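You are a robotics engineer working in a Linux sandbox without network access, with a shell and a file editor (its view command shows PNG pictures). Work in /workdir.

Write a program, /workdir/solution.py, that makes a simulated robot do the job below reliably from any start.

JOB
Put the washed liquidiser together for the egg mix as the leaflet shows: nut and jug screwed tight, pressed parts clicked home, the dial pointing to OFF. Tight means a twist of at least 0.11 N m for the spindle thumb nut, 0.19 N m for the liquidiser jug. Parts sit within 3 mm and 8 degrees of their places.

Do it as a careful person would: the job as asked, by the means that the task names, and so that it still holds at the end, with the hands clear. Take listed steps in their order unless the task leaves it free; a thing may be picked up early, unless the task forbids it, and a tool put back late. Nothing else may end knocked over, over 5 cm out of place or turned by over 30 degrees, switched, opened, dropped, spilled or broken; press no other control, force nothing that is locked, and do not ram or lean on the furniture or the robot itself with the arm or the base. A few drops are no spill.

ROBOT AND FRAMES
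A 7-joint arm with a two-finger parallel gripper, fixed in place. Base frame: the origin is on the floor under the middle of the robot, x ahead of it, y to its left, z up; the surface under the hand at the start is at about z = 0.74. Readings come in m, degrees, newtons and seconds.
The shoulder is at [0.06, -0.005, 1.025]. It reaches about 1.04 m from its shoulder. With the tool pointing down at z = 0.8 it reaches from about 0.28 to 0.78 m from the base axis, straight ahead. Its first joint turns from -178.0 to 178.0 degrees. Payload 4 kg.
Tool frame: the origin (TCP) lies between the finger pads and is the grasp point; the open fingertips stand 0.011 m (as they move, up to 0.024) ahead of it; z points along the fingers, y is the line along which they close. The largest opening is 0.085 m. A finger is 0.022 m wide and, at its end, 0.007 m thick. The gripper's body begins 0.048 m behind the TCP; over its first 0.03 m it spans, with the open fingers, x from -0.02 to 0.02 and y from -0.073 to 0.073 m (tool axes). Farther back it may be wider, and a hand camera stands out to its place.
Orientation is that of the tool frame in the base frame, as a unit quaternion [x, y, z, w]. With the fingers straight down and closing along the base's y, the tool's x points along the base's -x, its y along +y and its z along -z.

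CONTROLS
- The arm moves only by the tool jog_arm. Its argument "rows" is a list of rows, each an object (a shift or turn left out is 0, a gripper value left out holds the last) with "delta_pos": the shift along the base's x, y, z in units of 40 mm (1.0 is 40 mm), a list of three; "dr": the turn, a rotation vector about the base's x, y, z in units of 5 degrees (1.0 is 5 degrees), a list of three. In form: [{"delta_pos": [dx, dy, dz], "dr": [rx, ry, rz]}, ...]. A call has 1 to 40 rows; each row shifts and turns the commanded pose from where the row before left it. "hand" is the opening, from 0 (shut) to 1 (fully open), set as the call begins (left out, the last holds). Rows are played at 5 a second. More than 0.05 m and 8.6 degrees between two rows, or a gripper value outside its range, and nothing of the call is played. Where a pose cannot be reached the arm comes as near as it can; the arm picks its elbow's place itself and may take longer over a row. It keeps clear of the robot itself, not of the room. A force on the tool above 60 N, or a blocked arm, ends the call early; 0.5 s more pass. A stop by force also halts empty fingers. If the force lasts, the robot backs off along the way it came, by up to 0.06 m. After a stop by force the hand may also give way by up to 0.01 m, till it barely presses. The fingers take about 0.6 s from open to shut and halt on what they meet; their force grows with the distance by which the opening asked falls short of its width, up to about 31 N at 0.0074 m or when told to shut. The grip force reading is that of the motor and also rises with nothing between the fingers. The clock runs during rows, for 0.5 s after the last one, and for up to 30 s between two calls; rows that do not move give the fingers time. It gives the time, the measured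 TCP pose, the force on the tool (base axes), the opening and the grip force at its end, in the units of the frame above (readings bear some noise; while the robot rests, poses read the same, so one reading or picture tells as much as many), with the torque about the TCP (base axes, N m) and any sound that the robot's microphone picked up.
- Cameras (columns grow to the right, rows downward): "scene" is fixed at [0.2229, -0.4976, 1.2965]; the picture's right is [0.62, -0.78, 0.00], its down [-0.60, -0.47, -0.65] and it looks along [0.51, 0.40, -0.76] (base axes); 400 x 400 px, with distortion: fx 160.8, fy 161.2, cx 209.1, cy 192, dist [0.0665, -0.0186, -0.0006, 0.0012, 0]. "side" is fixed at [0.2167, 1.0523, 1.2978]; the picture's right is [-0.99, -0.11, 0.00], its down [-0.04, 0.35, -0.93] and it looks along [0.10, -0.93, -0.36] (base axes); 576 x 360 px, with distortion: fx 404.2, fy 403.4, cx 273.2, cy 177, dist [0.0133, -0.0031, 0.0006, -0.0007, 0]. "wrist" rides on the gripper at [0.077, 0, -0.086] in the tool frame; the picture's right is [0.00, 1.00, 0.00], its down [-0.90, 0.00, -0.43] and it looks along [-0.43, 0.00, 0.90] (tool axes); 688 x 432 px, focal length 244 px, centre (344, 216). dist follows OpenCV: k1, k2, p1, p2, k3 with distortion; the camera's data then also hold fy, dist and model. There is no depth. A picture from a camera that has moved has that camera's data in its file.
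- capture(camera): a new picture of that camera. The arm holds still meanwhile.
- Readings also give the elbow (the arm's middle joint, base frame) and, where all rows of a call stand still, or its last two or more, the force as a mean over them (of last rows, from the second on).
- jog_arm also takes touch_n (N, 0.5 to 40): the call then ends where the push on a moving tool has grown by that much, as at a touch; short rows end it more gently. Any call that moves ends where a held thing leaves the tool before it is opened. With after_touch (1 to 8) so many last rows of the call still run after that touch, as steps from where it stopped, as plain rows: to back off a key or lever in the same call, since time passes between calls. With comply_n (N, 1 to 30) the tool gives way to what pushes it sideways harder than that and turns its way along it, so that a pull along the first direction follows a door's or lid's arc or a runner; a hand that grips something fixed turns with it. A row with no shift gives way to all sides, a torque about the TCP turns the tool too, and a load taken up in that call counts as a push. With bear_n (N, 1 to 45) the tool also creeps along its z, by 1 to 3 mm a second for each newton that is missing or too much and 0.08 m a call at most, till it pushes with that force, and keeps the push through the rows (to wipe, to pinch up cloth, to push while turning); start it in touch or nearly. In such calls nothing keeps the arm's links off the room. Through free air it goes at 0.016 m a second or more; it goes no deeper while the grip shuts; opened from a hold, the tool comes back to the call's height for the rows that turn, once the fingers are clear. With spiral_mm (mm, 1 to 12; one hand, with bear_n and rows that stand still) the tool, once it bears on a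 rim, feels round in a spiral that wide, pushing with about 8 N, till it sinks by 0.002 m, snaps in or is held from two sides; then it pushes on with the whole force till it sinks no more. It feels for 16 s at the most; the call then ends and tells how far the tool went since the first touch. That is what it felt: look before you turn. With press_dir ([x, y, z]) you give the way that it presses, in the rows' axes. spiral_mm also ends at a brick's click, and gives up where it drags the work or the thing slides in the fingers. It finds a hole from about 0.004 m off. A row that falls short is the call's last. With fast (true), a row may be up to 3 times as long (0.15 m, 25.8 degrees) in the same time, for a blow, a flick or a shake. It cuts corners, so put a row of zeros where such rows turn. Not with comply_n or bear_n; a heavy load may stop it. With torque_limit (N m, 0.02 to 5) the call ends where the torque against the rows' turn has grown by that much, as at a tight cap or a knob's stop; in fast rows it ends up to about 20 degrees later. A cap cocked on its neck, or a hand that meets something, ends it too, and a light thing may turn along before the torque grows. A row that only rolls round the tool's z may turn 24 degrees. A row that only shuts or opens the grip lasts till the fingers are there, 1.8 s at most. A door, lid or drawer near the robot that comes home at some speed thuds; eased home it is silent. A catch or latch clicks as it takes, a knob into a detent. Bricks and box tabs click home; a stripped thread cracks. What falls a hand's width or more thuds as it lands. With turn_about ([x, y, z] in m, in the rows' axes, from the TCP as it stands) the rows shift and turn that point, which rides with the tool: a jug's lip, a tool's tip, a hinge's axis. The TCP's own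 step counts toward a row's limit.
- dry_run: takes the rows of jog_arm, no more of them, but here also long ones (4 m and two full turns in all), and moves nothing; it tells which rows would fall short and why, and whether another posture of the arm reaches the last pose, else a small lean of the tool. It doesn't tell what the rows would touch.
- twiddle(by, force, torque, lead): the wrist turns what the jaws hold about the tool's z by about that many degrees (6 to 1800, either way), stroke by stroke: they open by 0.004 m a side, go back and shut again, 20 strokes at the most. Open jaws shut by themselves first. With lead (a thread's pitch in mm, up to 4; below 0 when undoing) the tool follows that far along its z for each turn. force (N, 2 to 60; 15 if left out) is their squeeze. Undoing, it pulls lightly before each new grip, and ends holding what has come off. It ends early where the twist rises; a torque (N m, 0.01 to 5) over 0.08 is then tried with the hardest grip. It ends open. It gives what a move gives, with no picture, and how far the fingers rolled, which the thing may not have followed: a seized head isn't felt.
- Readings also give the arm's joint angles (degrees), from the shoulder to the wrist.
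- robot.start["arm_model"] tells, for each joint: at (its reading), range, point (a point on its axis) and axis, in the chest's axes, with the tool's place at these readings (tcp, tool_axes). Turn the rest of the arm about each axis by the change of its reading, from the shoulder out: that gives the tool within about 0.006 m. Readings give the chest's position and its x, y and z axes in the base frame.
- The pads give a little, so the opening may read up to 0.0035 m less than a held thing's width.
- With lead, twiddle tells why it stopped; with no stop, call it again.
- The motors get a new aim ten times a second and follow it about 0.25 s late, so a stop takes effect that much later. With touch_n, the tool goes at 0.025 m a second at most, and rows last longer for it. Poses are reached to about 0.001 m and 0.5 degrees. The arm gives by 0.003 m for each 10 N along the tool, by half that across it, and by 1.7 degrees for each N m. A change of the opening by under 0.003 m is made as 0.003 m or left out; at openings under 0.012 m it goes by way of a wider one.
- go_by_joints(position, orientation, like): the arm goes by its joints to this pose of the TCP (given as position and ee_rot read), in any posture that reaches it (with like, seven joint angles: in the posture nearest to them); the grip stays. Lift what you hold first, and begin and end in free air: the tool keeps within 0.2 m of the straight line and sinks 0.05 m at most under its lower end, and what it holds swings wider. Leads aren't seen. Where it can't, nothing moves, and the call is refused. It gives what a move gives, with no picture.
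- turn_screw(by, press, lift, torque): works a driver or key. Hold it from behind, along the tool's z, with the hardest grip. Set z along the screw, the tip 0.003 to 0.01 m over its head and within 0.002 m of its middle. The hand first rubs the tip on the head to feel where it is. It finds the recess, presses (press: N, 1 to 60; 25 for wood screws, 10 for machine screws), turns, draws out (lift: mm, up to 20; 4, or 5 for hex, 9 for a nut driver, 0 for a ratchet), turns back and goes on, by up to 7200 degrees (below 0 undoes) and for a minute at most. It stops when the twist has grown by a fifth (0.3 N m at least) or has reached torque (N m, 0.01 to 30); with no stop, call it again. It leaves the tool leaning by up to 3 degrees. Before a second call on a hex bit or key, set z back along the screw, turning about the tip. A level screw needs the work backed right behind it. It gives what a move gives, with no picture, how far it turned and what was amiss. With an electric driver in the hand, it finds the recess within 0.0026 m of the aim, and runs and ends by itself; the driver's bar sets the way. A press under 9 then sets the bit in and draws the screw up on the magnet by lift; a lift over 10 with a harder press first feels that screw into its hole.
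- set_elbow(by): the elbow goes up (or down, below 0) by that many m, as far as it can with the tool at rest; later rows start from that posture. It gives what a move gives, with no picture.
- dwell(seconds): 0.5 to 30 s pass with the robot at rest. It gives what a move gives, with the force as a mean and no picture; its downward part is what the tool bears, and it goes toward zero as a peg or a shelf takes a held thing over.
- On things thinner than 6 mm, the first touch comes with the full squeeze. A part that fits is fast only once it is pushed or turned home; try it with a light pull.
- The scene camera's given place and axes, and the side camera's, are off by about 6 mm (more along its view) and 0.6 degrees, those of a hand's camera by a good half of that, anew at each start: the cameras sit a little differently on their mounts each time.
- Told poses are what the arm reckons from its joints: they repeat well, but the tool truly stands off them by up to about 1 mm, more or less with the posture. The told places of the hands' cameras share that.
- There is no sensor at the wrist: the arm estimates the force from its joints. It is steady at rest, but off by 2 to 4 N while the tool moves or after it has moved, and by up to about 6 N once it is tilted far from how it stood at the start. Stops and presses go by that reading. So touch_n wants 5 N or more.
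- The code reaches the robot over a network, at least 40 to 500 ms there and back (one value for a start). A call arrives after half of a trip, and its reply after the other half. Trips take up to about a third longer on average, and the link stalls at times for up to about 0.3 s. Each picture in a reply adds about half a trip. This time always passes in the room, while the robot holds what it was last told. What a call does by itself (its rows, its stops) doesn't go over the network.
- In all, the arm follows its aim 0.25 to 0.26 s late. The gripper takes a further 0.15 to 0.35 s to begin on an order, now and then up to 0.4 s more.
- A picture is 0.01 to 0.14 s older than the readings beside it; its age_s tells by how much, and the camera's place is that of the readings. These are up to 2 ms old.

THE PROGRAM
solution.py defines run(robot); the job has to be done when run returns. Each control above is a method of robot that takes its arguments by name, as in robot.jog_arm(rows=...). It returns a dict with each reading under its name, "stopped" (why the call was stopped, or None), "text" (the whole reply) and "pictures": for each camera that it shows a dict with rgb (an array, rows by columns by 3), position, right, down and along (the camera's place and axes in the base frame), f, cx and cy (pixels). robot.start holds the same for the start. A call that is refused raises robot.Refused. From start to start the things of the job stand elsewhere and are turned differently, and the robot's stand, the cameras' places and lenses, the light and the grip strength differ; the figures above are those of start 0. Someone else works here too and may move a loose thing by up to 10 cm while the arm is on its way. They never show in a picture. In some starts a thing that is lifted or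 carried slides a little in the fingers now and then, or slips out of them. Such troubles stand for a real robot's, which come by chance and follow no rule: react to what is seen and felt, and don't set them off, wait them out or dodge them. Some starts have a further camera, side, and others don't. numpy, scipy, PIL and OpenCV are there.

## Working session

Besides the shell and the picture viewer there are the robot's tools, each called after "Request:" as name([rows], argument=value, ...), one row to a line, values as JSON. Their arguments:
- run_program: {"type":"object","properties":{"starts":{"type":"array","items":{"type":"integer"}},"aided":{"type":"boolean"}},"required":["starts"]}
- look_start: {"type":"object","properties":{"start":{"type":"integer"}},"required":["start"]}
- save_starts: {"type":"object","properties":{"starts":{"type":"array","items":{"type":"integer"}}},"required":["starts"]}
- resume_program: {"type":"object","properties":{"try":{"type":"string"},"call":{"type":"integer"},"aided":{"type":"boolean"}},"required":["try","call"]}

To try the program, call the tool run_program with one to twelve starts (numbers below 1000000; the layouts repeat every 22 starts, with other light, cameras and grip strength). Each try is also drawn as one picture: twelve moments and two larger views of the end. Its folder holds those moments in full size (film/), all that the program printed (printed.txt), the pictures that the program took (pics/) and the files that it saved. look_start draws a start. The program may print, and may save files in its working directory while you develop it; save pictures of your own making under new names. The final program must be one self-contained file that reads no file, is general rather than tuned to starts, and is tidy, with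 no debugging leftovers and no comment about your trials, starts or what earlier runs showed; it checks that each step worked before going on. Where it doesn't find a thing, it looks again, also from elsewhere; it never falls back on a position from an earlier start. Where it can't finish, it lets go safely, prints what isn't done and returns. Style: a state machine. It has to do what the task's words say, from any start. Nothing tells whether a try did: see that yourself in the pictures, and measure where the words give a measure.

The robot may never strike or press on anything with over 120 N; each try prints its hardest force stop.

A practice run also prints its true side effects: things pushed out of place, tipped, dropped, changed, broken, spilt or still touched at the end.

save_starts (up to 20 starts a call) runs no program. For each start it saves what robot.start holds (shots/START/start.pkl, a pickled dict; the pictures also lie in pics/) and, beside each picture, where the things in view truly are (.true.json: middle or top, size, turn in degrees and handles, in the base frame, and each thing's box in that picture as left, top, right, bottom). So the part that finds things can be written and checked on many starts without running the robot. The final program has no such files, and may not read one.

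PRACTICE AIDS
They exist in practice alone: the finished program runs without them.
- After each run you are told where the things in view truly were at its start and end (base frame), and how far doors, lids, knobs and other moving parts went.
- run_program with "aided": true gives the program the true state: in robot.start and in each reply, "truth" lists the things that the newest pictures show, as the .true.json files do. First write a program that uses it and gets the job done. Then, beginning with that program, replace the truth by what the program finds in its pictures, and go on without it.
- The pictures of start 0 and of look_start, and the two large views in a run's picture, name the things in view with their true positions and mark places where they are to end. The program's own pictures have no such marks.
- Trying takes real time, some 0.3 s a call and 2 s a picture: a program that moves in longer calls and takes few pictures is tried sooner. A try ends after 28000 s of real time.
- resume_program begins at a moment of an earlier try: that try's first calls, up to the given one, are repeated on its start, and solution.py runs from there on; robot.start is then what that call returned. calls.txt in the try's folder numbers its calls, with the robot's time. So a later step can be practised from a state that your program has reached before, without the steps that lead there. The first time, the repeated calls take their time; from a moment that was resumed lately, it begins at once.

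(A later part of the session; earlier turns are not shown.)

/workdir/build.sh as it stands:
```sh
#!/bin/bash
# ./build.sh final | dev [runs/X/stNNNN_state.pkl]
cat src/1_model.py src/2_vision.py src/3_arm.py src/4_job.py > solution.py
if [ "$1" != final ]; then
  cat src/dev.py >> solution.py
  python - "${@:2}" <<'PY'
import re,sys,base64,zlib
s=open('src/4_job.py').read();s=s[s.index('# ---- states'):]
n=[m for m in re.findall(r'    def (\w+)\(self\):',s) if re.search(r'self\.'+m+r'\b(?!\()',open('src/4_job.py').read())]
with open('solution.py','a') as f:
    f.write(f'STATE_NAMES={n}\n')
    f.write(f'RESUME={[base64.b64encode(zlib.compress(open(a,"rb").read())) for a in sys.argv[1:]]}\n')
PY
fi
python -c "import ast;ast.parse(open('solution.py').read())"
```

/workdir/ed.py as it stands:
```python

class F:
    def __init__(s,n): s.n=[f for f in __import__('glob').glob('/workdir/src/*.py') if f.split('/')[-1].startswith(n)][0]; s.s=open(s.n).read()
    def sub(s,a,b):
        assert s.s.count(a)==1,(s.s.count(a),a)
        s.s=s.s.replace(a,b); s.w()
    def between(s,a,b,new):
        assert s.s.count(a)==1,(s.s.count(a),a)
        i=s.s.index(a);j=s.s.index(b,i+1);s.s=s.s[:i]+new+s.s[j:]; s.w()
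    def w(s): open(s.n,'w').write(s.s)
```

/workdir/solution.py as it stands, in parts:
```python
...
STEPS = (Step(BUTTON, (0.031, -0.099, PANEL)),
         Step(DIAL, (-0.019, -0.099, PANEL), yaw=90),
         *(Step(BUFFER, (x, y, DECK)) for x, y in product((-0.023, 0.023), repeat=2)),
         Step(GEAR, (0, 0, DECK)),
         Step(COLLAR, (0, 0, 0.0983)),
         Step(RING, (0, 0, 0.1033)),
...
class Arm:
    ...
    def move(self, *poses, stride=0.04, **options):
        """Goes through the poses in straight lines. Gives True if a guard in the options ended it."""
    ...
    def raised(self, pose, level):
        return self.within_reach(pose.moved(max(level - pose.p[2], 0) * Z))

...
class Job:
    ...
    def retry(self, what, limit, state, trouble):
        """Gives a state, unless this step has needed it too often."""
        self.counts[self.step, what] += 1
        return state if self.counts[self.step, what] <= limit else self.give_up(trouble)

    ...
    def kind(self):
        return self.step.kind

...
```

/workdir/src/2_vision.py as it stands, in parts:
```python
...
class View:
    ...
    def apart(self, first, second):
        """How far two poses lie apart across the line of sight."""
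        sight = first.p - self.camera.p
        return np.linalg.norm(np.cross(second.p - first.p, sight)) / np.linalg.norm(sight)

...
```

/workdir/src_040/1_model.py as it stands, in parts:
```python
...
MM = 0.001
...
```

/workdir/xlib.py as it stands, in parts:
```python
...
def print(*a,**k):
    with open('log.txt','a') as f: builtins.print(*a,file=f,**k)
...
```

```bash
cd /workdir; python sm.py 044 | grep -v END | cut -c1-330; tac runs/044_start114/log.txt | sed -n '/STATE release jug/,/STATE regrip_jug/p' | tac | tail -n 16 | cut -c1-330
```

```text
044_start110  @0:SB.. buffer@94:lat<PUT108>latll<INSP141>atuip(0.1)rc buffer@175:l<INSP180>atuip(-0.2)rc buffer@214:l<INSP219>atuip(1.2)rc buffer@253:l<INSP258>atuip(1.0)rc..... nut@427:latuin(6.0)gngngnc[2172] stopper@469:lat<PUT483>la. jug@502:latuijgjgjgjrc[359].. stopper@620:<BACK620>
044_start111  @0:SB. dial@65:lalalatuip(1.3)rc......... nut@365:latuin(6.4)gngngnc[2177].. jug@417:latuijgjrc[368].. stopper@514:<BACK514>
044_start113  @0:SB.......... star@326:lat<PUT340>latuir(0.2)c nut@375:latuin(4.9)gngngnc[2172].. jug@427:latuijgjgjrc[373].. stopper@537:<BACK537>
044_start114  @0:SB........... nut@350:latuin(5.2)gngngnc[2172].. jug@402:lat<PUT416>latuijgjgjrc[345].. stopper@531:<BACK531>
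044_start115  @0:SB button@38:latllatuip(1.6)rc....... ring@280:lat<PUT294>latuir(-1.2)c.. nut@383:latuin(5.7)gngngnc[2171].. jug@435:latuijgjrc[364].. stopper@538:<BACK538>
044_start116  @0:SB..... buffer@176:lat<PUT190>latuip(0.3)rc.... star@335:lat<PUT349>latuir(-0.0)c nut@384:latuin(5.9)gngngnc[2162] stopper@426:lat<PUT440>la. jug@459:latuijgjgjrc[364].. stopper@566:<BACK566>
044_start122  @0:SB... buffer@122:latllat<PUT155>latuip(-0.3)rc....... nut@394:latuin(5.6)gngngnc[2171].. jug@446:lat<PUT460>latuijgjrc[362].. stopper@567:<BACK567>
044_start123  @0:SB.... buffer@152:lat<PUT166>latuip(0.1)rc. gear@233:lat<PUT247>latuip(1.6)rc collar@285:latui<PUT320>latuir(-0.9)c... nut@451:latuin(4.0)gngngnc[2172] stopper@493:lat<PUT507>la. jug@526:lat<PUT540>latuijgjgjgjrc[370]. stopper@637:latu<LOST653>l<SB661>l<INSP671>at<PUT690>l<INSP704>atuip(0.4)rc stopper@739:<BACK7
     . 653 go_ {} t 1575.1 [0.2468, -0.5585, 1.0605] heard: thud stopped: the held thing left the tool; the commanded pose is now the measured one
STATE regrip_jug jug call 461 real 1113 cpu 132 turned 336
     . 462 jog {'hand': 0.306} t 1161.4 [0.5918, -0.228, 1.0315] F [0.2, -2.1, 2.4] w 0.026 0.2 j [-9, 46, 45, 48, -33, 100, -119]
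     . 463 jog {} t 1162.7 [0.5913, -0.2284, 1.0368] F [1.3, -1.7, 1.3] w 0.026 0.2 j [-4, 43, 48, 53, -30, 94, -119]
     . 464 go_ {} t 1174.1 [0.6058, -0.1915, 1.0347] F [-0.4, -1.1, 0.5] w 0.026 0.1 j [-20, 39, -2, 52, 1, 89, 89]
     . 465 jog {} t 1175.1 [0.6215, -0.1966, 1.0344] F [-0.1, -0.6, 1.7] w 0.026 0.1 j [-20, 47, -2, 37, 1, 100, 89]
     . 466 jog {'touch_n': 12} t 1176.5 [0.6212, -0.1968, 1.0196] F [-0.1, -1.1, 3.2] w 0.026 0.1 j [-20, 47, -2, 40, 1, 98, 89]
     . 467 jog {'touch_n': 7} t 1178.6 [0.618, -0.1953, 0.9846] F [0.0, -2.7, 1.9] w 0.026 0.0 j [-20, 46, -2, 48, 1, 91, 89]
     . 468 jog {'hand': 0.0} t 1180.2 [0.6183, -0.197, 0.9842] F [-0.3, -2.1, 1.5] w 0.0041 37.6 j [-20, 46, -2, 48, 2, 91, 89]
STATE screw_jug jug call 468 real 1122 cpu 133 turned 336
     . 469 jog {'torque_limit': 0.3} t 1182.4 [0.6157, -0.2021, 0.9841] F [1.8, -1.6, 0.2] w 0.0041 37.3 j [-21, 46, -1, 48, 0, 90, 83] stopped in row 3: the torque grew by the amount asked; the commanded pose is now the measured one
     . 470 jog {'torque_limit': 0.3} t 1184.0 [0.6149, -0.2036, 0.9841] F [0.8, -0.3, -0.4] w 0.0041 36.9 j [-21, 46, -1, 49, 0, 90, 82] stopped in row 5: the torque grew by the amount asked; the commanded pose is now the measured one
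STATE release jug call 470 real 1127 cpu 133 touch 1.1 turned 345
```

```bash
cd /workdir && cat > tq.py <<'E'
import re,glob,sys,numpy as np
for f in sorted(sum((glob.glob(f'runs/{r}_*/log.txt') for r in sys.argv[1:]),[])):
    L=open(f).read().split('\n');out=[];p0=None
    for l in L:
        m=re.search(r"t [\d.]+ \[([^]]*)\] F \[([^]]*)\] w ([\d.]+)",l)
        if m:
            p=np.array(eval(m[1]))
            if 'torque_limit' in l:
                r=re.search(r'row (\d+)',l);a=np.degrees(2*np.arcsin(min(np.linalg.norm((p-p0)[:2])/.094,1)))
                out.append(f"{a:.1f}"+(f"/r{r[1]}" if r else '')+(f"(w{float(m[3])*1000:.1f})" if float(m[3])>.0047 else ''))
            p0=p
        if l.startswith('STATE regrip_jug'): out.append('|'+l.split()[-1]+'|')
        if l.startswith('STATE release jug'): out.append('='+l.split()[-1])
    if out: print(f[5:-8],*out[-7:])
E
python tq.py 032 040 041 043 044
```

```text
032_start46 151.4 |312| 28.9/r9 3.2 15.3/r23 0.5/r3 =360
032_start49 |389| 3.7/r8(w4.9) 1.9(w5.7) 19.9/r34(w10.8) |417| 1.0/r3 =417
032_start50 160.2 60.3 |307| 35.9 22.0/r34 1.1/r4 =366
032_start52 |137| 147.6 |285| 59.5 18.0/r25 0.4/r3 =361
032_start56 2.1(w5.5) 10.7/r18(w8.0) |378| 5.3/r9 1.9/r5 0.3/r4 =385
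032_start57 8.0 |351| 19.7(w8.1) |375| 3.9/r9 1.7/r6 =380
040_start117 154.3 |312| 31.3/r8 3.5 16.4/r26 0.5/r4 =364
040_start118 |136| 149.3 |284| 59.9 17.1/r25 0.6/r4 =360
040_start120 81.2 |128| 121.0 |248| 95.8 22.8(w6.2) =367
040_start121 |159| 119.7 |280| 64.6 20.7/r32 2.3(w5.3) =367
040_start126 4.2 |180| 156.5 8.4 |344| 20.7(w6.0) =367
040_start129 167.2 61.6 |264| 80.6 17.8/r27 1.2/r4 =361
041_start127 |60| 165.7 72.5 |288| 56.3 21.0(w5.9) =367
043_start112 |312| 24.4/r8 4.0/r6 3.6 13.9/r21 0.3/r3 =356
044_start110 |164| 150.1 |312| 31.2 16.7/r26 0.3/r3 =359
044_start111 160.9 31.9 |188| 154.6 22.3/r32 2.9 =368
044_start113 73.1 12.2/r20 3.7 2.2/r5 2.9 7.4(w6.7) =373
044_start114 |108| 161.2 73.3 |336| 7.0/r3 2.1/r5 =345
044_start115 103.3 7.0/r9 3.5 6.5/r11 3.5 1.4/r4 =364
044_start116 162.3 60.9 |308| 36.2 21.5/r32 0.3/r4 =364
044_start122 24.9 |180| 156.2 7.9 19.9/r30 0.5/r3 =362
044_start123 |184| 154.8 |332| 12.1 22.5/r33(w4.8) 2.4(w5.6) =370
```

```bash
cd /workdir && python - <<'E'
from ed import F
f=F('4')
f.sub('''    JUG_RUN = 344          # how far the jug turns freely on its thread
''','''    JUG_RUN = 344          # how far the jug turns freely on its thread
    JUG_HOME = 353         # how far it has to turn at least before it can be tight
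''')
f.sub('''till the torque stops it twice at one place
        or begins to prise the fingers apart."""
        stopped, opening = False, self.arm.opening''','''till the torque stops it three times at one
        place or begins to prise the fingers apart."""
        stops, opening = 0, self.arm.opening''')
f.sub("(4, 0.7) if stopped else","(4, 0.7) if stops else")
f.sub('''            if stopped and angle < 1.5 or self.arm.opening > opening + 0.6 * MM:
                if self.turned > self.JUG_RUN:''','''            stops = stops + 1 if stopped and angle < 1.5 else int(stopped)
            if stops == 3 or self.arm.opening > opening + 0.6 * MM:
                if self.turned > self.JUG_HOME:''')
E
g(){ sed -n "/$2/,/$3/p" runs/$1/log.txt | grep -v "jog {} \|go_\|'hand'" | sed 's/ j \[[^]]*\]//; s/ real.*//' | cut -c1-140 | head -$4; echo; }
g 044_start123 'STATE take collar' 'STATE put_down collar' 16; g 040_start118 'STATE line_up collar' 'STATE approach collar' 18; g 044_start111 'STATE approach dial' 'STATE take dial' 18
./build.sh dev runs/044_start114/st0468_screw_jug.pkl
```

```text
STATE take collar call 296
   fit 297 collar 0.22 shift [-0.2 -0. ] 
STATE line_up collar call 299
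     . 303 jog {'touch_n': 12} t 652.2 [0.3696, -0.5631, 0.8832] F [1.5, 0.3, -0.2] w 0.0716 28.8
   fit 304 base 0.17 shift [0. 0.] 
   fit 304 collar 0.15 shift [0.1 0. ] 
STATE insert collar call 305
     . 307 jog {'touch_n': 5} t 656.1 [0.3687, -0.5629, 0.8751] F [4.4, 0.0, 0.0] w 0.0712 27.9 stopped in row 4: touch
     . 310 jog {'touch_n': 5} t 659.5 [0.368, -0.5646, 0.8759] F [3.0, 1.4, -0.8] w 0.0712 26.9 stopped in row 4: touch
     . 313 jog {'touch_n': 5} t 663.1 [0.3702, -0.5619, 0.8752] F [2.2, -1.7, 1.2] w 0.0712 27.1 stopped in row 5: touch
     . 316 jog {'touch_n': 5} t 666.5 [0.3685, -0.5622, 0.8752] F [2.6, 0.1, 1.4] w 0.0712 27.9 stopped in row 4: touch
     . 319 jog {'touch_n': 5} t 669.8 [0.3698, -0.5649, 0.8765] F [3.1, 0.5, -2.3] w 0.0708 27.3 stopped in row 4: touch
STATE put_down collar call 320
STATE take collar call 338
   fit 339 collar 0.19 shift [-1.4 -0.1] 
STATE line_up collar call 341

STATE line_up collar call 274
     . 278 jog {'touch_n': 12} t 579.2 [0.6746, 0.0773, 0.8837] F [-0.9, 1.0, -2.5] w 0.0717 39.0
   fit 279 base 0.18 shift [0.1 0.4] 
   fit 279 collar 0.17 shift [0.1 0. ] 
STATE insert collar call 280
     . 282 jog {'touch_n': 5} t 583.6 [0.6751, 0.0775, 0.8606] F [-2.1, -0.2, 1.0] w 0.0717 38.5 stopped in row 8: touch
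STATE release collar call 282
STATE check collar call 284
   fit 286 base 0.30 shift [ 0.2 -0.5] 
   fit 286 collar 0.17 shift [0.2 0.2] 
STATE search_base collar call 286
     . 290 jog {'touch_n': 12} t 596.4 [0.6348, 0.0727, 0.9404] F [0.6, -1.0, 0.0] w 0.0848 0.0
   fit 291 base 0.39 shift [-0.2 -0.1] 
   fit 291 collar 0.16 shift [0.3 0.5] 
   fit 291 collar 0.16 shift [-0.1 -0. ] 
STATE approach collar call 291
STATE line_up collar call 300
     . 304 jog {'touch_n': 12} t 624.1 [0.6745, 0.0771, 0.8838] F [0.5, 0.2, -0.4] w 0.0711 38.6

STATE approach dial call 70
     . 75 jog {'touch_n': 12} t 183.1 [0.6187, -0.0442, 0.796] F [0.5, 1.6, 2.1] w 0.0473 0.1
     . 76 jog {'touch_n': 7} t 185.6 [0.62, -0.0443, 0.7727] F [0.8, 1.5, 2.1] w 0.0473 0.0 stopped in row 7: touch
STATE locate dial call 76
     . 82 jog {'touch_n': 12} t 198.8 [0.5731, -0.0407, 0.9401] F [0.5, 1.7, -1.1] w 0.0853 0.0
   fit 83 dial 0.37 shift [-0.1 -0. ] 
STATE approach dial call 83
     . 88 jog {'touch_n': 12} t 219.7 [0.6193, -0.0438, 0.7961] F [0.7, 0.9, 0.1] w 0.0473 0.0
     . 89 jog {'touch_n': 7} t 222.2 [0.6201, -0.0441, 0.7727] F [0.4, 1.5, 1.4] w 0.0473 0.0 stopped in row 7: touch
STATE locate dial call 89
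     . 95 jog {'touch_n': 12} t 235.1 [0.5733, -0.0401, 0.9399] F [0.4, 0.6, -1.5] w 0.0853 0.0
   fit 96 dial 0.38 shift [0. 0.] 
STATE approach dial call 96
     . 101 jog {'touch_n': 12} t 256.1 [0.6193, -0.0444, 0.796] F [2.0, 0.8, 1.7] w 0.0473 0.1
     . 102 jog {'touch_n': 7} t 258.3 [0.6206, -0.0441, 0.7724] F [0.2, 0.8, 6.0] w 0.0473 0.1
STATE take dial call 102
```

Request:
resume_program(try="044_start114", call=468, aided=true)

```text
start 114: the program ran to its end; ended at 1320 s after 68 calls; force stops 0; side effects: none; picture: runs/045_start114/film.png
truly, at the start (base frame, m): liquidiser base middle [0.604, -0.174, 0.798], turned 101.0 degrees; jug collar middle [0.724, 0.16, 0.765], turned -38.0 degrees; seal ring middle [0.485, 0.264, 0.744], turned -98.0 degrees; frothing disc middle [0.601, 0.028, 0.746], turned -56.0 degrees; egg beater star middle [0.405, 0.108, 0.746], turned -158.0 degrees; drive gear middle [0.592, 0.293, 0.746], turned -156.0 degrees; rubber buffer middle [0.731, -0.008, 0.746], turned -58.0 degrees; rubber buffer middle [0.584, -0.052, 0.746], turned -66.0 degrees; rubber buffer middle [0.55, 0.168, 0.746], turned -34.0 degrees; rubber buffer middle [0.63, 0.33, 0.746], turned -85.0 degrees; spindle thumb nut middle [0.497, -0.047, 0.748], turned 160.0 degrees; liquidiser jug middle [0.824, -0.416, 0.806], turned 110.0 degrees; jug lid middle [0.558, -0.462, 0.754], turned 89.0 degrees; filler stopper middle [0.525, -0.302, 0.752], turned 30.0 degrees; speed dial middle [0.768, -0.118, 0.749], turned 147.0 degrees; pulse button middle [0.707, -0.291, 0.747], turned -171.0 degrees
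truly, at the end (base frame, m): liquidiser base middle [0.604, -0.174, 0.798], turned 101.0 degrees; jug collar middle [0.575, -0.182, 0.863], turned -79.0 degrees; seal ring middle [0.574, -0.183, 0.847], turned -146.0 degrees; frothing disc middle [0.575, -0.183, 0.857], turned -79.0 degrees; egg beater star middle [0.574, -0.182, 0.87], turned 160.0 degrees; drive gear middle [0.574, -0.18, 0.831], turned -171.0 degrees; spindle thumb nut middle [0.575, -0.182, 0.885], turned -165.0 degrees; liquidiser jug middle [0.572, -0.164, 0.918], turned 99.0 degrees; jug lid middle [0.575, -0.182, 0.99], turned 116.0 degrees; filler stopper middle [0.575, -0.182, 1.007], turned 110.0 degrees; speed dial middle [0.675, -0.179, 0.793], turned 101.0 degrees; pulse button middle [0.665, -0.13, 0.792], turned -175.0 degrees
The liquidiser is put together.
```

```bash
cd /workdir; python tq.py 045; ./build.sh dev
```

```text
Traceback (most recent call last):
  File "/workdir/tq.py", line 9, in <module>
    r=re.search(r'row (\d+)',l);a=np.degrees(2*np.arcsin(min(np.linalg.norm((p-p0)[:2])/.094,1)))
                                                                             ~^~~
TypeError: unsupported operand type(s) for -: 'float' and 'NoneType'
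```

Request:
run_program(starts=[119,124,125,128,130,131,139,143])

```text
start 119: the program ran to its end; ended at 1527 s after 564 calls; force stops 0; side effects: none; picture: runs/046_start119/film.png
truly, at the start (base frame, m): liquidiser base middle [0.437, -0.549, 0.798], turned -45.0 degrees; jug collar middle [0.738, -0.29, 0.765], turned 123.0 degrees; seal ring middle [0.51, -0.156, 0.744], turned 118.0 degrees; frothing disc middle [0.714, -0.145, 0.746], turned 152.0 degrees; egg beater star middle [0.579, -0.35, 0.746], turned -144.0 degrees; drive gear middle [0.422, -0.223, 0.746], turned 119.0 degrees; rubber buffer middle [0.292, -0.325, 0.746], turned 12.0 degrees; rubber buffer middle [0.311, -0.209, 0.746], turned 149.0 degrees; rubber buffer middle [0.335, -0.36, 0.746], turned 142.0 degrees; rubber buffer middle [0.294, -0.437, 0.746], turned 72.0 degrees; spindle thumb nut middle [0.542, -0.397, 0.748], turned 9.0 degrees; liquidiser jug middle [0.169, -0.741, 0.806], turned -34.0 degrees; jug lid middle [0.022, -0.826, 0.754], turned 156.0 degrees; filler stopper middle [0.387, -0.404, 0.752], turned 161.0 degrees; speed dial middle [0.263, -0.593, 0.749], turned 41.0 degrees; pulse button middle [0.325, -0.512, 0.747], turned -40.0 degrees
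truly, at the end (base frame, m): liquidiser base middle [0.437, -0.549, 0.798], turned -45.0 degrees; jug collar middle [0.459, -0.527, 0.863], turned 134.0 degrees; seal ring middle [0.46, -0.527, 0.847], turned 82.0 degrees; frothing disc middle [0.459, -0.527, 0.857], turned 104.0 degrees; egg beater star middle [0.459, -0.527, 0.87], turned -167.0 degrees; drive gear middle [0.459, -0.527, 0.831], turned 110.0 degrees; spindle thumb nut middle [0.459, -0.527, 0.885], turned 7.0 degrees; liquidiser jug middle [0.471, -0.54, 0.918], turned -46.0 degrees; jug lid middle [0.459, -0.527, 0.99], turned -165.0 degrees; filler stopper middle [0.459, -0.527, 1.007], turned 113.0 degrees; speed dial middle [0.376, -0.584, 0.793], turned -45.0 degrees; pulse button middle [0.411, -0.619, 0.792], turned -91.0 degrees; leaflet middle [0.76, -0.567, 0.873], turned -133.0 degrees
The liquidiser is put together.

start 124: the program ran to its end; ended at 1312 s after 562 calls; force stops 0; side effects: none; picture: runs/046_start124/film.png
truly, at the start (base frame, m): liquidiser base middle [0.451, 0.031, 0.798], turned -103.0 degrees; jug collar middle [0.608, 0.197, 0.765], turned -109.0 degrees; seal ring middle [0.651, 0.339, 0.744], turned 68.0 degrees; frothing disc middle [0.531, 0.428, 0.746], turned 20.0 degrees; egg beater star middle [0.418, 0.272, 0.746], turned -176.0 degrees; drive gear middle [0.674, -0.085, 0.746], turned -49.0 degrees; rubber buffer middle [0.639, 0.051, 0.746], turned 97.0 degrees; rubber buffer middle [0.374, -0.092, 0.746], turned 1.0 degrees; rubber buffer middle [0.633, -0.024, 0.746], turned -156.0 degrees; rubber buffer middle [0.566, 0.329, 0.746], turned 51.0 degrees; spindle thumb nut middle [0.49, -0.16, 0.748], turned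 120.0 degrees; liquidiser jug middle [0.608, -0.228, 0.806], turned 84.0 degrees; jug lid middle [0.459, -0.376, 0.754], turned -164.0 degrees; filler stopper middle [0.743, -0.121, 0.752], turned 95.0 degrees; speed dial middle [0.432, -0.212, 0.749], turned 141.0 degrees; pulse button middle [0.387, -0.283, 0.747], turned -113.0 degrees
truly, at the end (base frame, m): liquidiser base middle [0.451, 0.031, 0.798], turned -103.0 degrees; jug collar middle [0.482, 0.026, 0.863], turned -103.0 degrees; seal ring middle [0.484, 0.025, 0.847], turned 38.0 degrees; frothing disc middle [0.483, 0.025, 0.857], turned -23.0 degrees; egg beater star middle [0.483, 0.025, 0.87], turned 138.0 degrees; liquidiser jug middle [0.478, 0.008, 0.918], turned -103.0 degrees; jug lid middle [0.482, 0.026, 0.99], turned -119.0 degrees; filler stopper middle [0.482, 0.026, 1.007], turned 106.0 degrees; speed dial middle [0.389, 0.065, 0.793], turned -103.0 degrees
The liquidiser is put together.

start 125: the program ran to its end; ended at 1639 s after 625 calls; force stops 0; side effects: none; picture: runs/046_start125/film.png
truly, at the start (base frame, m): liquidiser base middle [0.43, -0.512, 0.798], turned -127.0 degrees; jug collar middle [0.647, -0.427, 0.765], turned 55.0 degrees; seal ring middle [0.726, -0.283, 0.744], turned 88.0 degrees; frothing disc middle [0.48, -0.201, 0.746], turned 144.0 degrees; egg beater star middle [0.396, -0.3, 0.746], turned -49.0 degrees; drive gear middle [0.564, -0.239, 0.746], turned -30.0 degrees; rubber buffer middle [0.582, -0.483, 0.746], turned -158.0 degrees; rubber buffer middle [0.759, -0.426, 0.746], turned -2.0 degrees; rubber buffer middle [0.522, -0.28, 0.746], turned -150.0 degrees; rubber buffer middle [0.708, -0.182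, 0.746], turned -54.0 degrees; spindle thumb nut middle [0.533, -0.455, 0.748], turned 160.0 degrees; liquidiser jug middle [0.33, -0.834, 0.806], turned -164.0 degrees; jug lid middle [0.189, -0.714, 0.754], turned 150.0 degrees; filler stopper middle [0.301, -0.367, 0.752], turned -19.0 degrees; pulse button middle [0.484, -0.413, 0.747], turned -38.0 degrees
truly, at the end (base frame, m): liquidiser base middle [0.43, -0.512, 0.798], turned -127.0 degrees; jug collar middle [0.455, -0.53, 0.863], turned 52.0 degrees; seal ring middle [0.456, -0.531, 0.847], turned 66.0 degrees; frothing disc middle [0.456, -0.53, 0.857], turned 117.0 degrees; egg beater star middle [0.456, -0.53, 0.87], turned -65.0 degrees; drive gear middle [0.455, -0.53, 0.831], turned -38.0 degrees; rubber buffer middle [0.487, -0.526, 0.832], turned -168.0 degrees; spindle thumb nut middle [0.455, -0.53, 0.885], turned 134.0 degrees; liquidiser jug middle [0.445, -0.545, 0.918], turned -126.0 degrees; jug lid middle [0.455, -0.53, 0.99], turned 179.0 degrees; filler stopper middle [0.455, -0.53, 1.007], turned -15.0 degrees; pulse button middle [0.357, -0.496, 0.792], turned -160.0 degrees
The liquidiser is put together.

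start 128: the program ran to its end; ended at 1485 s after 631 calls; force stops 0; side effects: none; picture: runs/046_start128/film.png
truly, at the start (base frame, m): liquidiser base middle [0.668, -0.045, 0.798], turned -3.0 degrees; jug collar middle [0.674, 0.203, 0.765], turned -23.0 degrees; seal ring middle [0.497, -0.014, 0.744], turned -46.0 degrees; frothing disc middle [0.596, 0.377, 0.746], turned 24.0 degrees; egg beater star middle [0.494, 0.156, 0.746], turned -178.0 degrees; drive gear middle [0.728, 0.354, 0.746], turned -73.0 degrees; rubber buffer middle [0.528, -0.079, 0.746], turned 159.0 degrees; rubber buffer middle [0.647, 0.356, 0.746], turned 112.0 degrees; rubber buffer middle [0.587, 0.305, 0.746], turned -23.0 degrees; spindle thumb nut middle [0.63, 0.308, 0.748], turned 149.0 degrees; liquidiser jug middle [0.761, -0.285, 0.806], turned 165.0 degrees; jug lid middle [0.436, -0.328, 0.754], turned 155.0 degrees; filler stopper middle [0.354, -0.079, 0.752], turned -16.0 degrees; speed dial middle [0.378, 0.066, 0.749], turned -92.0 degrees; pulse button middle [0.636, -0.227, 0.747], turned 74.0 degrees; leaflet middle [0.861, 0.246, 0.873], turned -89.0 degrees
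truly, at the end (base frame, m): liquidiser base middle [0.668, -0.045, 0.798], turned -3.0 degrees; jug collar middle [0.671, -0.015, 0.863], turned -3.0 degrees; seal ring middle [0.672, -0.015, 0.847], turned -94.0 degrees; frothing disc middle [0.671, -0.015, 0.857], turned -27.0 degrees; egg beater star middle [0.672, -0.015, 0.87], turned 176.0 degrees; drive gear middle [0.669, -0.014, 0.831], turned -119.0 degrees; spindle thumb nut middle [0.671, -0.015, 0.885], turned 160.0 degrees; liquidiser jug middle [0.689, -0.016, 0.918], turned -5.0 degrees; jug lid middle [0.671, -0.015, 0.99], turned -171.0 degrees; filler stopper middle [0.671, -0.015, 1.007], turned -7.0 degrees; speed dial middle [0.646, -0.112, 0.793], turned -3.0 degrees; pulse button middle [0.696, -0.115, 0.792], turned 103.0 degrees; leaflet middle [0.861, 0.246, 0.873], turned -89.0 degrees
The liquidiser is put together.

start 130: the program ran to its end; ended at 1484 s after 603 calls; force stops 0; side effects: none; picture: runs/046_start130/film.png
truly, at the start (base frame, m): liquidiser base middle [0.472, 0.004, 0.798], turned -164.0 degrees; jug collar middle [0.65, 0.105, 0.765], turned -86.0 degrees; seal ring middle [0.547, 0.333, 0.744], turned -90.0 degrees; frothing disc middle [0.628, 0.272, 0.746], turned 75.0 degrees; egg beater star middle [0.745, 0.052, 0.746], turned 47.0 degrees; drive gear middle [0.346, 0.255, 0.746], turned -100.0 degrees; rubber buffer middle [0.384, 0.376, 0.746], turned 120.0 degrees; rubber buffer middle [0.349, 0.061, 0.746], turned -176.0 degrees; rubber buffer middle [0.664, 0.401, 0.746], turned -166.0 degrees; rubber buffer middle [0.34, 0.207, 0.746], turned 40.0 degrees; spindle thumb nut middle [0.705, 0.273, 0.748], turned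 -61.0 degrees; liquidiser jug middle [0.743, -0.245, 0.806], turned -74.0 degrees; jug lid middle [0.472, -0.366, 0.754], turned 104.0 degrees; filler stopper middle [0.597, -0.22, 0.752], turned 83.0 degrees; speed dial middle [0.601, -0.025, 0.749], turned 33.0 degrees; pulse button middle [0.646, -0.089, 0.747], turned -60.0 degrees
truly, at the end (base frame, m): liquidiser base middle [0.472, 0.004, 0.798], turned -164.0 degrees; jug collar middle [0.483, -0.025, 0.863], turned -165.0 degrees; seal ring middle [0.484, -0.026, 0.847], turned -125.0 degrees; frothing disc middle [0.484, -0.026, 0.857], turned 41.0 degrees; egg beater star middle [0.484, -0.026, 0.87], turned 26.0 degrees; drive gear middle [0.481, -0.026, 0.831], turned -128.0 degrees; spindle thumb nut middle [0.483, -0.025, 0.885], turned -42.0 degrees; liquidiser jug middle [0.466, -0.031, 0.918], turned -163.0 degrees; jug lid middle [0.483, -0.025, 0.99], turned 137.0 degrees; filler stopper middle [0.483, -0.025, 1.007], turned 101.0 degrees; speed dial middle [0.472, 0.074, 0.793], turned -162.0 degrees; pulse button middle [0.424, 0.06, 0.792], turned 61.0 degrees
The liquidiser is put together.

start 131: the program ran to its end; ended at 1316 s after 540 calls; force stops 0; side effects: none; picture: runs/046_start131/film.png
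truly, at the start (base frame, m): liquidiser base middle [0.425, 0.104, 0.798], turned 47.0 degrees; jug collar middle [0.629, 0.192, 0.765], turned -87.0 degrees; seal ring middle [0.634, 0.381, 0.744], turned 37.0 degrees; frothing disc middle [0.43, 0.32, 0.746], turned 28.0 degrees; egg beater star middle [0.715, 0.207, 0.746], turned 79.0 degrees; drive gear middle [0.557, 0.379, 0.746], turned -64.0 degrees; rubber buffer middle [0.668, -0.015, 0.746], turned 124.0 degrees; rubber buffer middle [0.676, 0.304, 0.746], turned 23.0 degrees; rubber buffer middle [0.643, 0.302, 0.746], turned 109.0 degrees; rubber buffer middle [0.436, 0.411, 0.746], turned 120.0 degrees; spindle thumb nut middle [0.659, 0.073, 0.748], turned 166.0 degrees; liquidiser jug middle [0.784, -0.19, 0.806], turned -50.0 degrees; jug lid middle [0.497, -0.278, 0.754], turned -93.0 degrees; filler stopper middle [0.604, -0.131, 0.752], turned -85.0 degrees; speed dial middle [0.594, -0.225, 0.749], turned -39.0 degrees; pulse button middle [0.362, -0.105, 0.747], turned -52.0 degrees
truly, at the end (base frame, m): liquidiser base middle [0.425, 0.104, 0.798], turned 47.0 degrees; jug collar middle [0.403, 0.125, 0.863], turned -134.0 degrees; seal ring middle [0.404, 0.126, 0.847], turned 27.0 degrees; frothing disc middle [0.403, 0.125, 0.857], turned 8.0 degrees; egg beater star middle [0.403, 0.125, 0.87], turned 105.0 degrees; drive gear middle [0.402, 0.125, 0.831], turned -57.0 degrees; spindle thumb nut middle [0.403, 0.125, 0.885], turned -135.0 degrees; liquidiser jug middle [0.416, 0.138, 0.918], turned 45.0 degrees; jug lid middle [0.403, 0.125, 0.99], turned -42.0 degrees; filler stopper middle [0.403, 0.125, 1.007], turned -45.0 degrees; speed dial middle [0.461, 0.043, 0.793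], turned 46.0 degrees; pulse button middle [0.496, 0.08, 0.792], turned -41.0 degrees
The liquidiser is put together.

start 139: the program ran to its end; ended at 1707 s after 646 calls; force stops 0; side effects: none; picture: runs/046_start139/film.png
truly, at the start (base frame, m): liquidiser base middle [0.349, -0.531, 0.798], turned -154.0 degrees; jug collar middle [0.583, -0.311, 0.765], turned -4.0 degrees; seal ring middle [0.575, -0.088, 0.744], turned -147.0 degrees; frothing disc middle [0.396, -0.241, 0.746], turned 154.0 degrees; egg beater star middle [0.7, -0.197, 0.746], turned -131.0 degrees; drive gear middle [0.409, -0.32, 0.746], turned 109.0 degrees; rubber buffer middle [0.4, -0.404, 0.746], turned 29.0 degrees; rubber buffer middle [0.441, -0.284, 0.746], turned 90.0 degrees; rubber buffer middle [0.447, -0.35, 0.746], turned 98.0 degrees; spindle thumb nut middle [0.484, -0.436, 0.748], turned -159.0 degrees; liquidiser jug middle [0.421, -0.775, 0.806], turned -141.0 degrees; jug lid middle [0.098, -0.476, 0.754], turned 99.0 degrees; filler stopper middle [0.231, -0.652, 0.752], turned 97.0 degrees; speed dial middle [0.108, -0.74, 0.749], turned 28.0 degrees; pulse button middle [0.34, -0.728, 0.747], turned -162.0 degrees
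truly, at the end (base frame, m): liquidiser base middle [0.349, -0.531, 0.798], turned -154.0 degrees; jug collar middle [0.363, -0.559, 0.863], turned 25.0 degrees; seal ring middle [0.362, -0.56, 0.847], turned 160.0 degrees; frothing disc middle [0.363, -0.559, 0.857], turned 127.0 degrees; egg beater star middle [0.363, -0.56, 0.87], turned -156.0 degrees; drive gear middle [0.363, -0.559, 0.831], turned 85.0 degrees; spindle thumb nut middle [0.363, -0.559, 0.885], turned -130.0 degrees; liquidiser jug middle [0.347, -0.567, 0.918], turned -152.0 degrees; jug lid middle [0.363, -0.559, 0.99], turned 126.0 degrees; filler stopper middle [0.363, -0.559, 1.007], turned 118.0 degrees; speed dial middle [0.336, -0.462, 0.793], turned -153.0 degrees
The liquidiser is put together.

start 143: the program ran to its end; ended at 1525 s after 603 calls; force stops 0; side effects: none; picture: runs/046_start143/film.png
truly, at the start (base frame, m): liquidiser base middle [0.386, -0.591, 0.798], turned 126.0 degrees; jug collar middle [0.638, -0.442, 0.765], turned -127.0 degrees; seal ring middle [0.294, -0.191, 0.744], turned -100.0 degrees; frothing disc middle [0.733, -0.267, 0.746], turned -172.0 degrees; egg beater star middle [0.635, -0.174, 0.746], turned 15.0 degrees; drive gear middle [0.499, -0.241, 0.746], turned 71.0 degrees; rubber buffer middle [0.662, -0.277, 0.746], turned -124.0 degrees; rubber buffer middle [0.509, -0.193, 0.746], turned -111.0 degrees; rubber buffer middle [0.272, -0.378, 0.746], turned -89.0 degrees; rubber buffer middle [0.552, -0.198, 0.746], turned 67.0 degrees; spindle thumb nut middle [0.454, -0.461, 0.748], turned -123.0 degrees; liquidiser jug middle [0.442, -0.848, 0.806], turned -32.0 degrees; jug lid middle [0.136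, -0.686, 0.754], turned 139.0 degrees; filler stopper middle [0.161, -0.57, 0.752], turned 32.0 degrees; speed dial middle [0.257, -0.694, 0.749], turned -20.0 degrees; pulse button middle [0.115, -0.524, 0.747], turned -122.0 degrees
truly, at the end (base frame, m): liquidiser base middle [0.386, -0.591, 0.798], turned 126.0 degrees; jug collar middle [0.361, -0.611, 0.863], turned -55.0 degrees; seal ring middle [0.361, -0.61, 0.847], turned -124.0 degrees; frothing disc middle [0.361, -0.61, 0.857], turned 137.0 degrees; egg beater star middle [0.361, -0.61, 0.87], turned -54.0 degrees; drive gear middle [0.36, -0.61, 0.831], turned 48.0 degrees; spindle thumb nut middle [0.361, -0.611, 0.885], turned -51.0 degrees; liquidiser jug middle [0.35, -0.596, 0.918], turned 126.0 degrees; jug lid middle [0.361, -0.611, 0.99], turned 160.0 degrees; filler stopper middle [0.361, -0.611, 1.007], turned 44.0 degrees; speed dial middle [0.452, -0.567, 0.793], turned 126.0 degrees
The liquidiser is put together.
```

```bash
cd /workdir; cp -r src src_046; python tq.py 046; python sm.py 046 | grep -v "END\|held thing" | sed 's/[a-z]*@[0-9]*:lat<PUT[0-9]*>latui[pr]([-0-9.]*)r\?c/,/g; s/nut@[0-9]*:latuin([0-9.]*)gngngnc//' | cut -c1-330
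```

```text
046_start119 77.6 8.3/r12 3.3 7.5/r13 1.3/r4 0.7/r4 =362
046_start124 49.0 |204| 142.8 23.5 2.5/r4 1.7/r4(w4.8) =368
046_start125 134.8 |276| 67.3 13.1/r20 0.4/r3 1.0/r3 =356
046_start128 |68| 163.1 20.4 |244| 99.9 23.7 =366
046_start130 60.5 |304| 40.2 20.9/r32 0.9/r3 2.2(w4.8) =367
046_start131 13.0/r19 2.8/r5 3.7 4.0/r7 0.8/r4 2.7(w5.2) =368
046_start139 |320| 23.5 9.9/r16 3.3 5.1/r9 1.5(w5.3) =365
046_start143 |279| 65.1 5.9/r9 1.1/r4 3.4 11.9(w5.5) =367
046_start119  @0:SB....... ,... [2171]. lid@414:lat<PUT428>la jug@442:latuijgjgjgjrc[362].. stopper@563:<BACK563>
046_start124  @0:SB..... buffer@177:latllatuip(1.1)rc... disc@306:latui<PUT341>l<INSP355>atuir(-0.5)c. [2205].. jug@464:latuijgjrc[368].. stopper@561:<BACK561>
046_start125  @0:SB.... buffer@152:latllat<PUT185>latuip(1.1)rc.. , ,.. [2205].. jug@482:lat<PUT496>latuijgjgjgjrc[356].. stopper@624:<BACK624>
046_start128  @0:SB... buffer@123:latllatuip(1.8)rc.. gear@230:lat<PUT244>lat<LOST267>l<INSP275>atuip(1.6)rc.. disc@363:lat<LOST377>l<INSP385>atuir(0.3)c. [2172].. jug@500:lat<PUT514>latuijgjgjrc[366].. stopper@630:<BACK630>
046_start130  @0:SB button@38:latllatuip(1.0)rc. ,.... collar@282:latu<PUT301>latuir(-0.6)c.. star@388:latuir(0.3)c<SB414>atuir(0.4)c [2204].. jug@495:latuijgjgjrc[367].. stopper@602:<BACK602>
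046_start131  @0:SB.. buffer@94:latllatuip(0.5)rc........ [2172].. jug@410:latu<PUT429>latuijgjrc[368].. stopper@539:<BACK539>
046_start139  @0:SB button@38:latt<PUT54>latuip(1.6)rc dial@91:latllatuip(1.6)rc..... collar@279:latui<PUT314>lat<LOST335>latuir(-1.0)c... [2171].. jug@502:lat<PUT516>latuijgjgjgjrc[365].. stopper@645:<BACK645>
046_start143  @0:SB. dial@66:latllatuip(1.2)rc..... ,. ,. [2194].. jug@460:lat<PUT474>latuijgjgjgjrc[367].. stopper@602:<BACK602>
```

```bash
cd /workdir && python - <<'E'
from ed import F
f=F('4')
f.sub("self.arm.opening > opening + 0.6 * MM:","self.arm.opening > opening + MM:")
f.sub('''        if self.trouble or len(self.fitted) == len(STEPS):
            return self.report
''','''        if self.trouble or len(self.fitted) == len(STEPS):
            return self.withdraw
''')
f.sub('''    def report(self):
''','''    def withdraw(self):
        self.arm.move(self.arm.raised(self.arm.aim, self.level + 0.1))
        return self.report

    def report(self):
''')
f.between('''        searches = self.counts[self.step, 'searches']
''','''    def search_base''','''        return self.search

    def search(self):
        """No sighting of the part is left: looks on the base, if it was handled, and all over the table."""
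        searches = self.counts[self.step, 'searches']
        if searches:
            self.table.fallen.add(self.kind)
        if self.counts[self.step, 'grips'] and self.counts[self.step, 'base searches'] <= searches:
            self.counts[self.step, 'base searches'] = searches + 1
            return self.search_base
        return self.retry('searches', self.SEARCHES, self.survey, f'the {self.kind.name} was not found')

''')
f=F('1')
f.between('''    profile: tuple           # corners''','''    @cached_property
    def rims''','''    profile: tuple            # corners of its section: radius, height, radius, ... (mm)
    width: float = 0.0        # of the part where it is gripped
    grip_height: float = 0.0  # of the fingertips over its foot
    fastening: str = 'rest'
    travel: float = 0.001     # from the first touch down to its seat
    period: int = 0           # the turn after which it looks the same; 0 if it is round
    count: int = 1
    rests: tuple = ()         # the tilts at which it may lie after a fall

''')
E
./build.sh final && cp solution.py final_a.py && wc -l solution.py && grep -n -i "truth\|open(\|pickle\|trial\|start [0-9]\|debug\|print(" solution.py; awk 'length>118{print FNR": "length}' solution.py
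python - <<'E'
import ast,re
s=open('/workdir/solution.py').read();t=ast.parse(s)
names=[n.name for n in ast.walk(t) if isinstance(n,(ast.FunctionDef,ast.ClassDef))]+re.findall(r'\b[A-Z][A-Z_]{2,}\b',s)
print('unused:',sorted({n for n in names if len(re.findall(r'\b'+n+r'\b',s))<2}))
exec(s)
E
```

```text
1663 solution.py
1657:            print(f'Stopped: {self.trouble}. Not fitted: {", ".join(waiting)}.')
1659:            print('The liquidiser is put together.')
unused: ['INTER_LINEAR', 'MORPH_ELLIPSE', 'MORPH_OPEN', 'OFF', '__matmul__']
```

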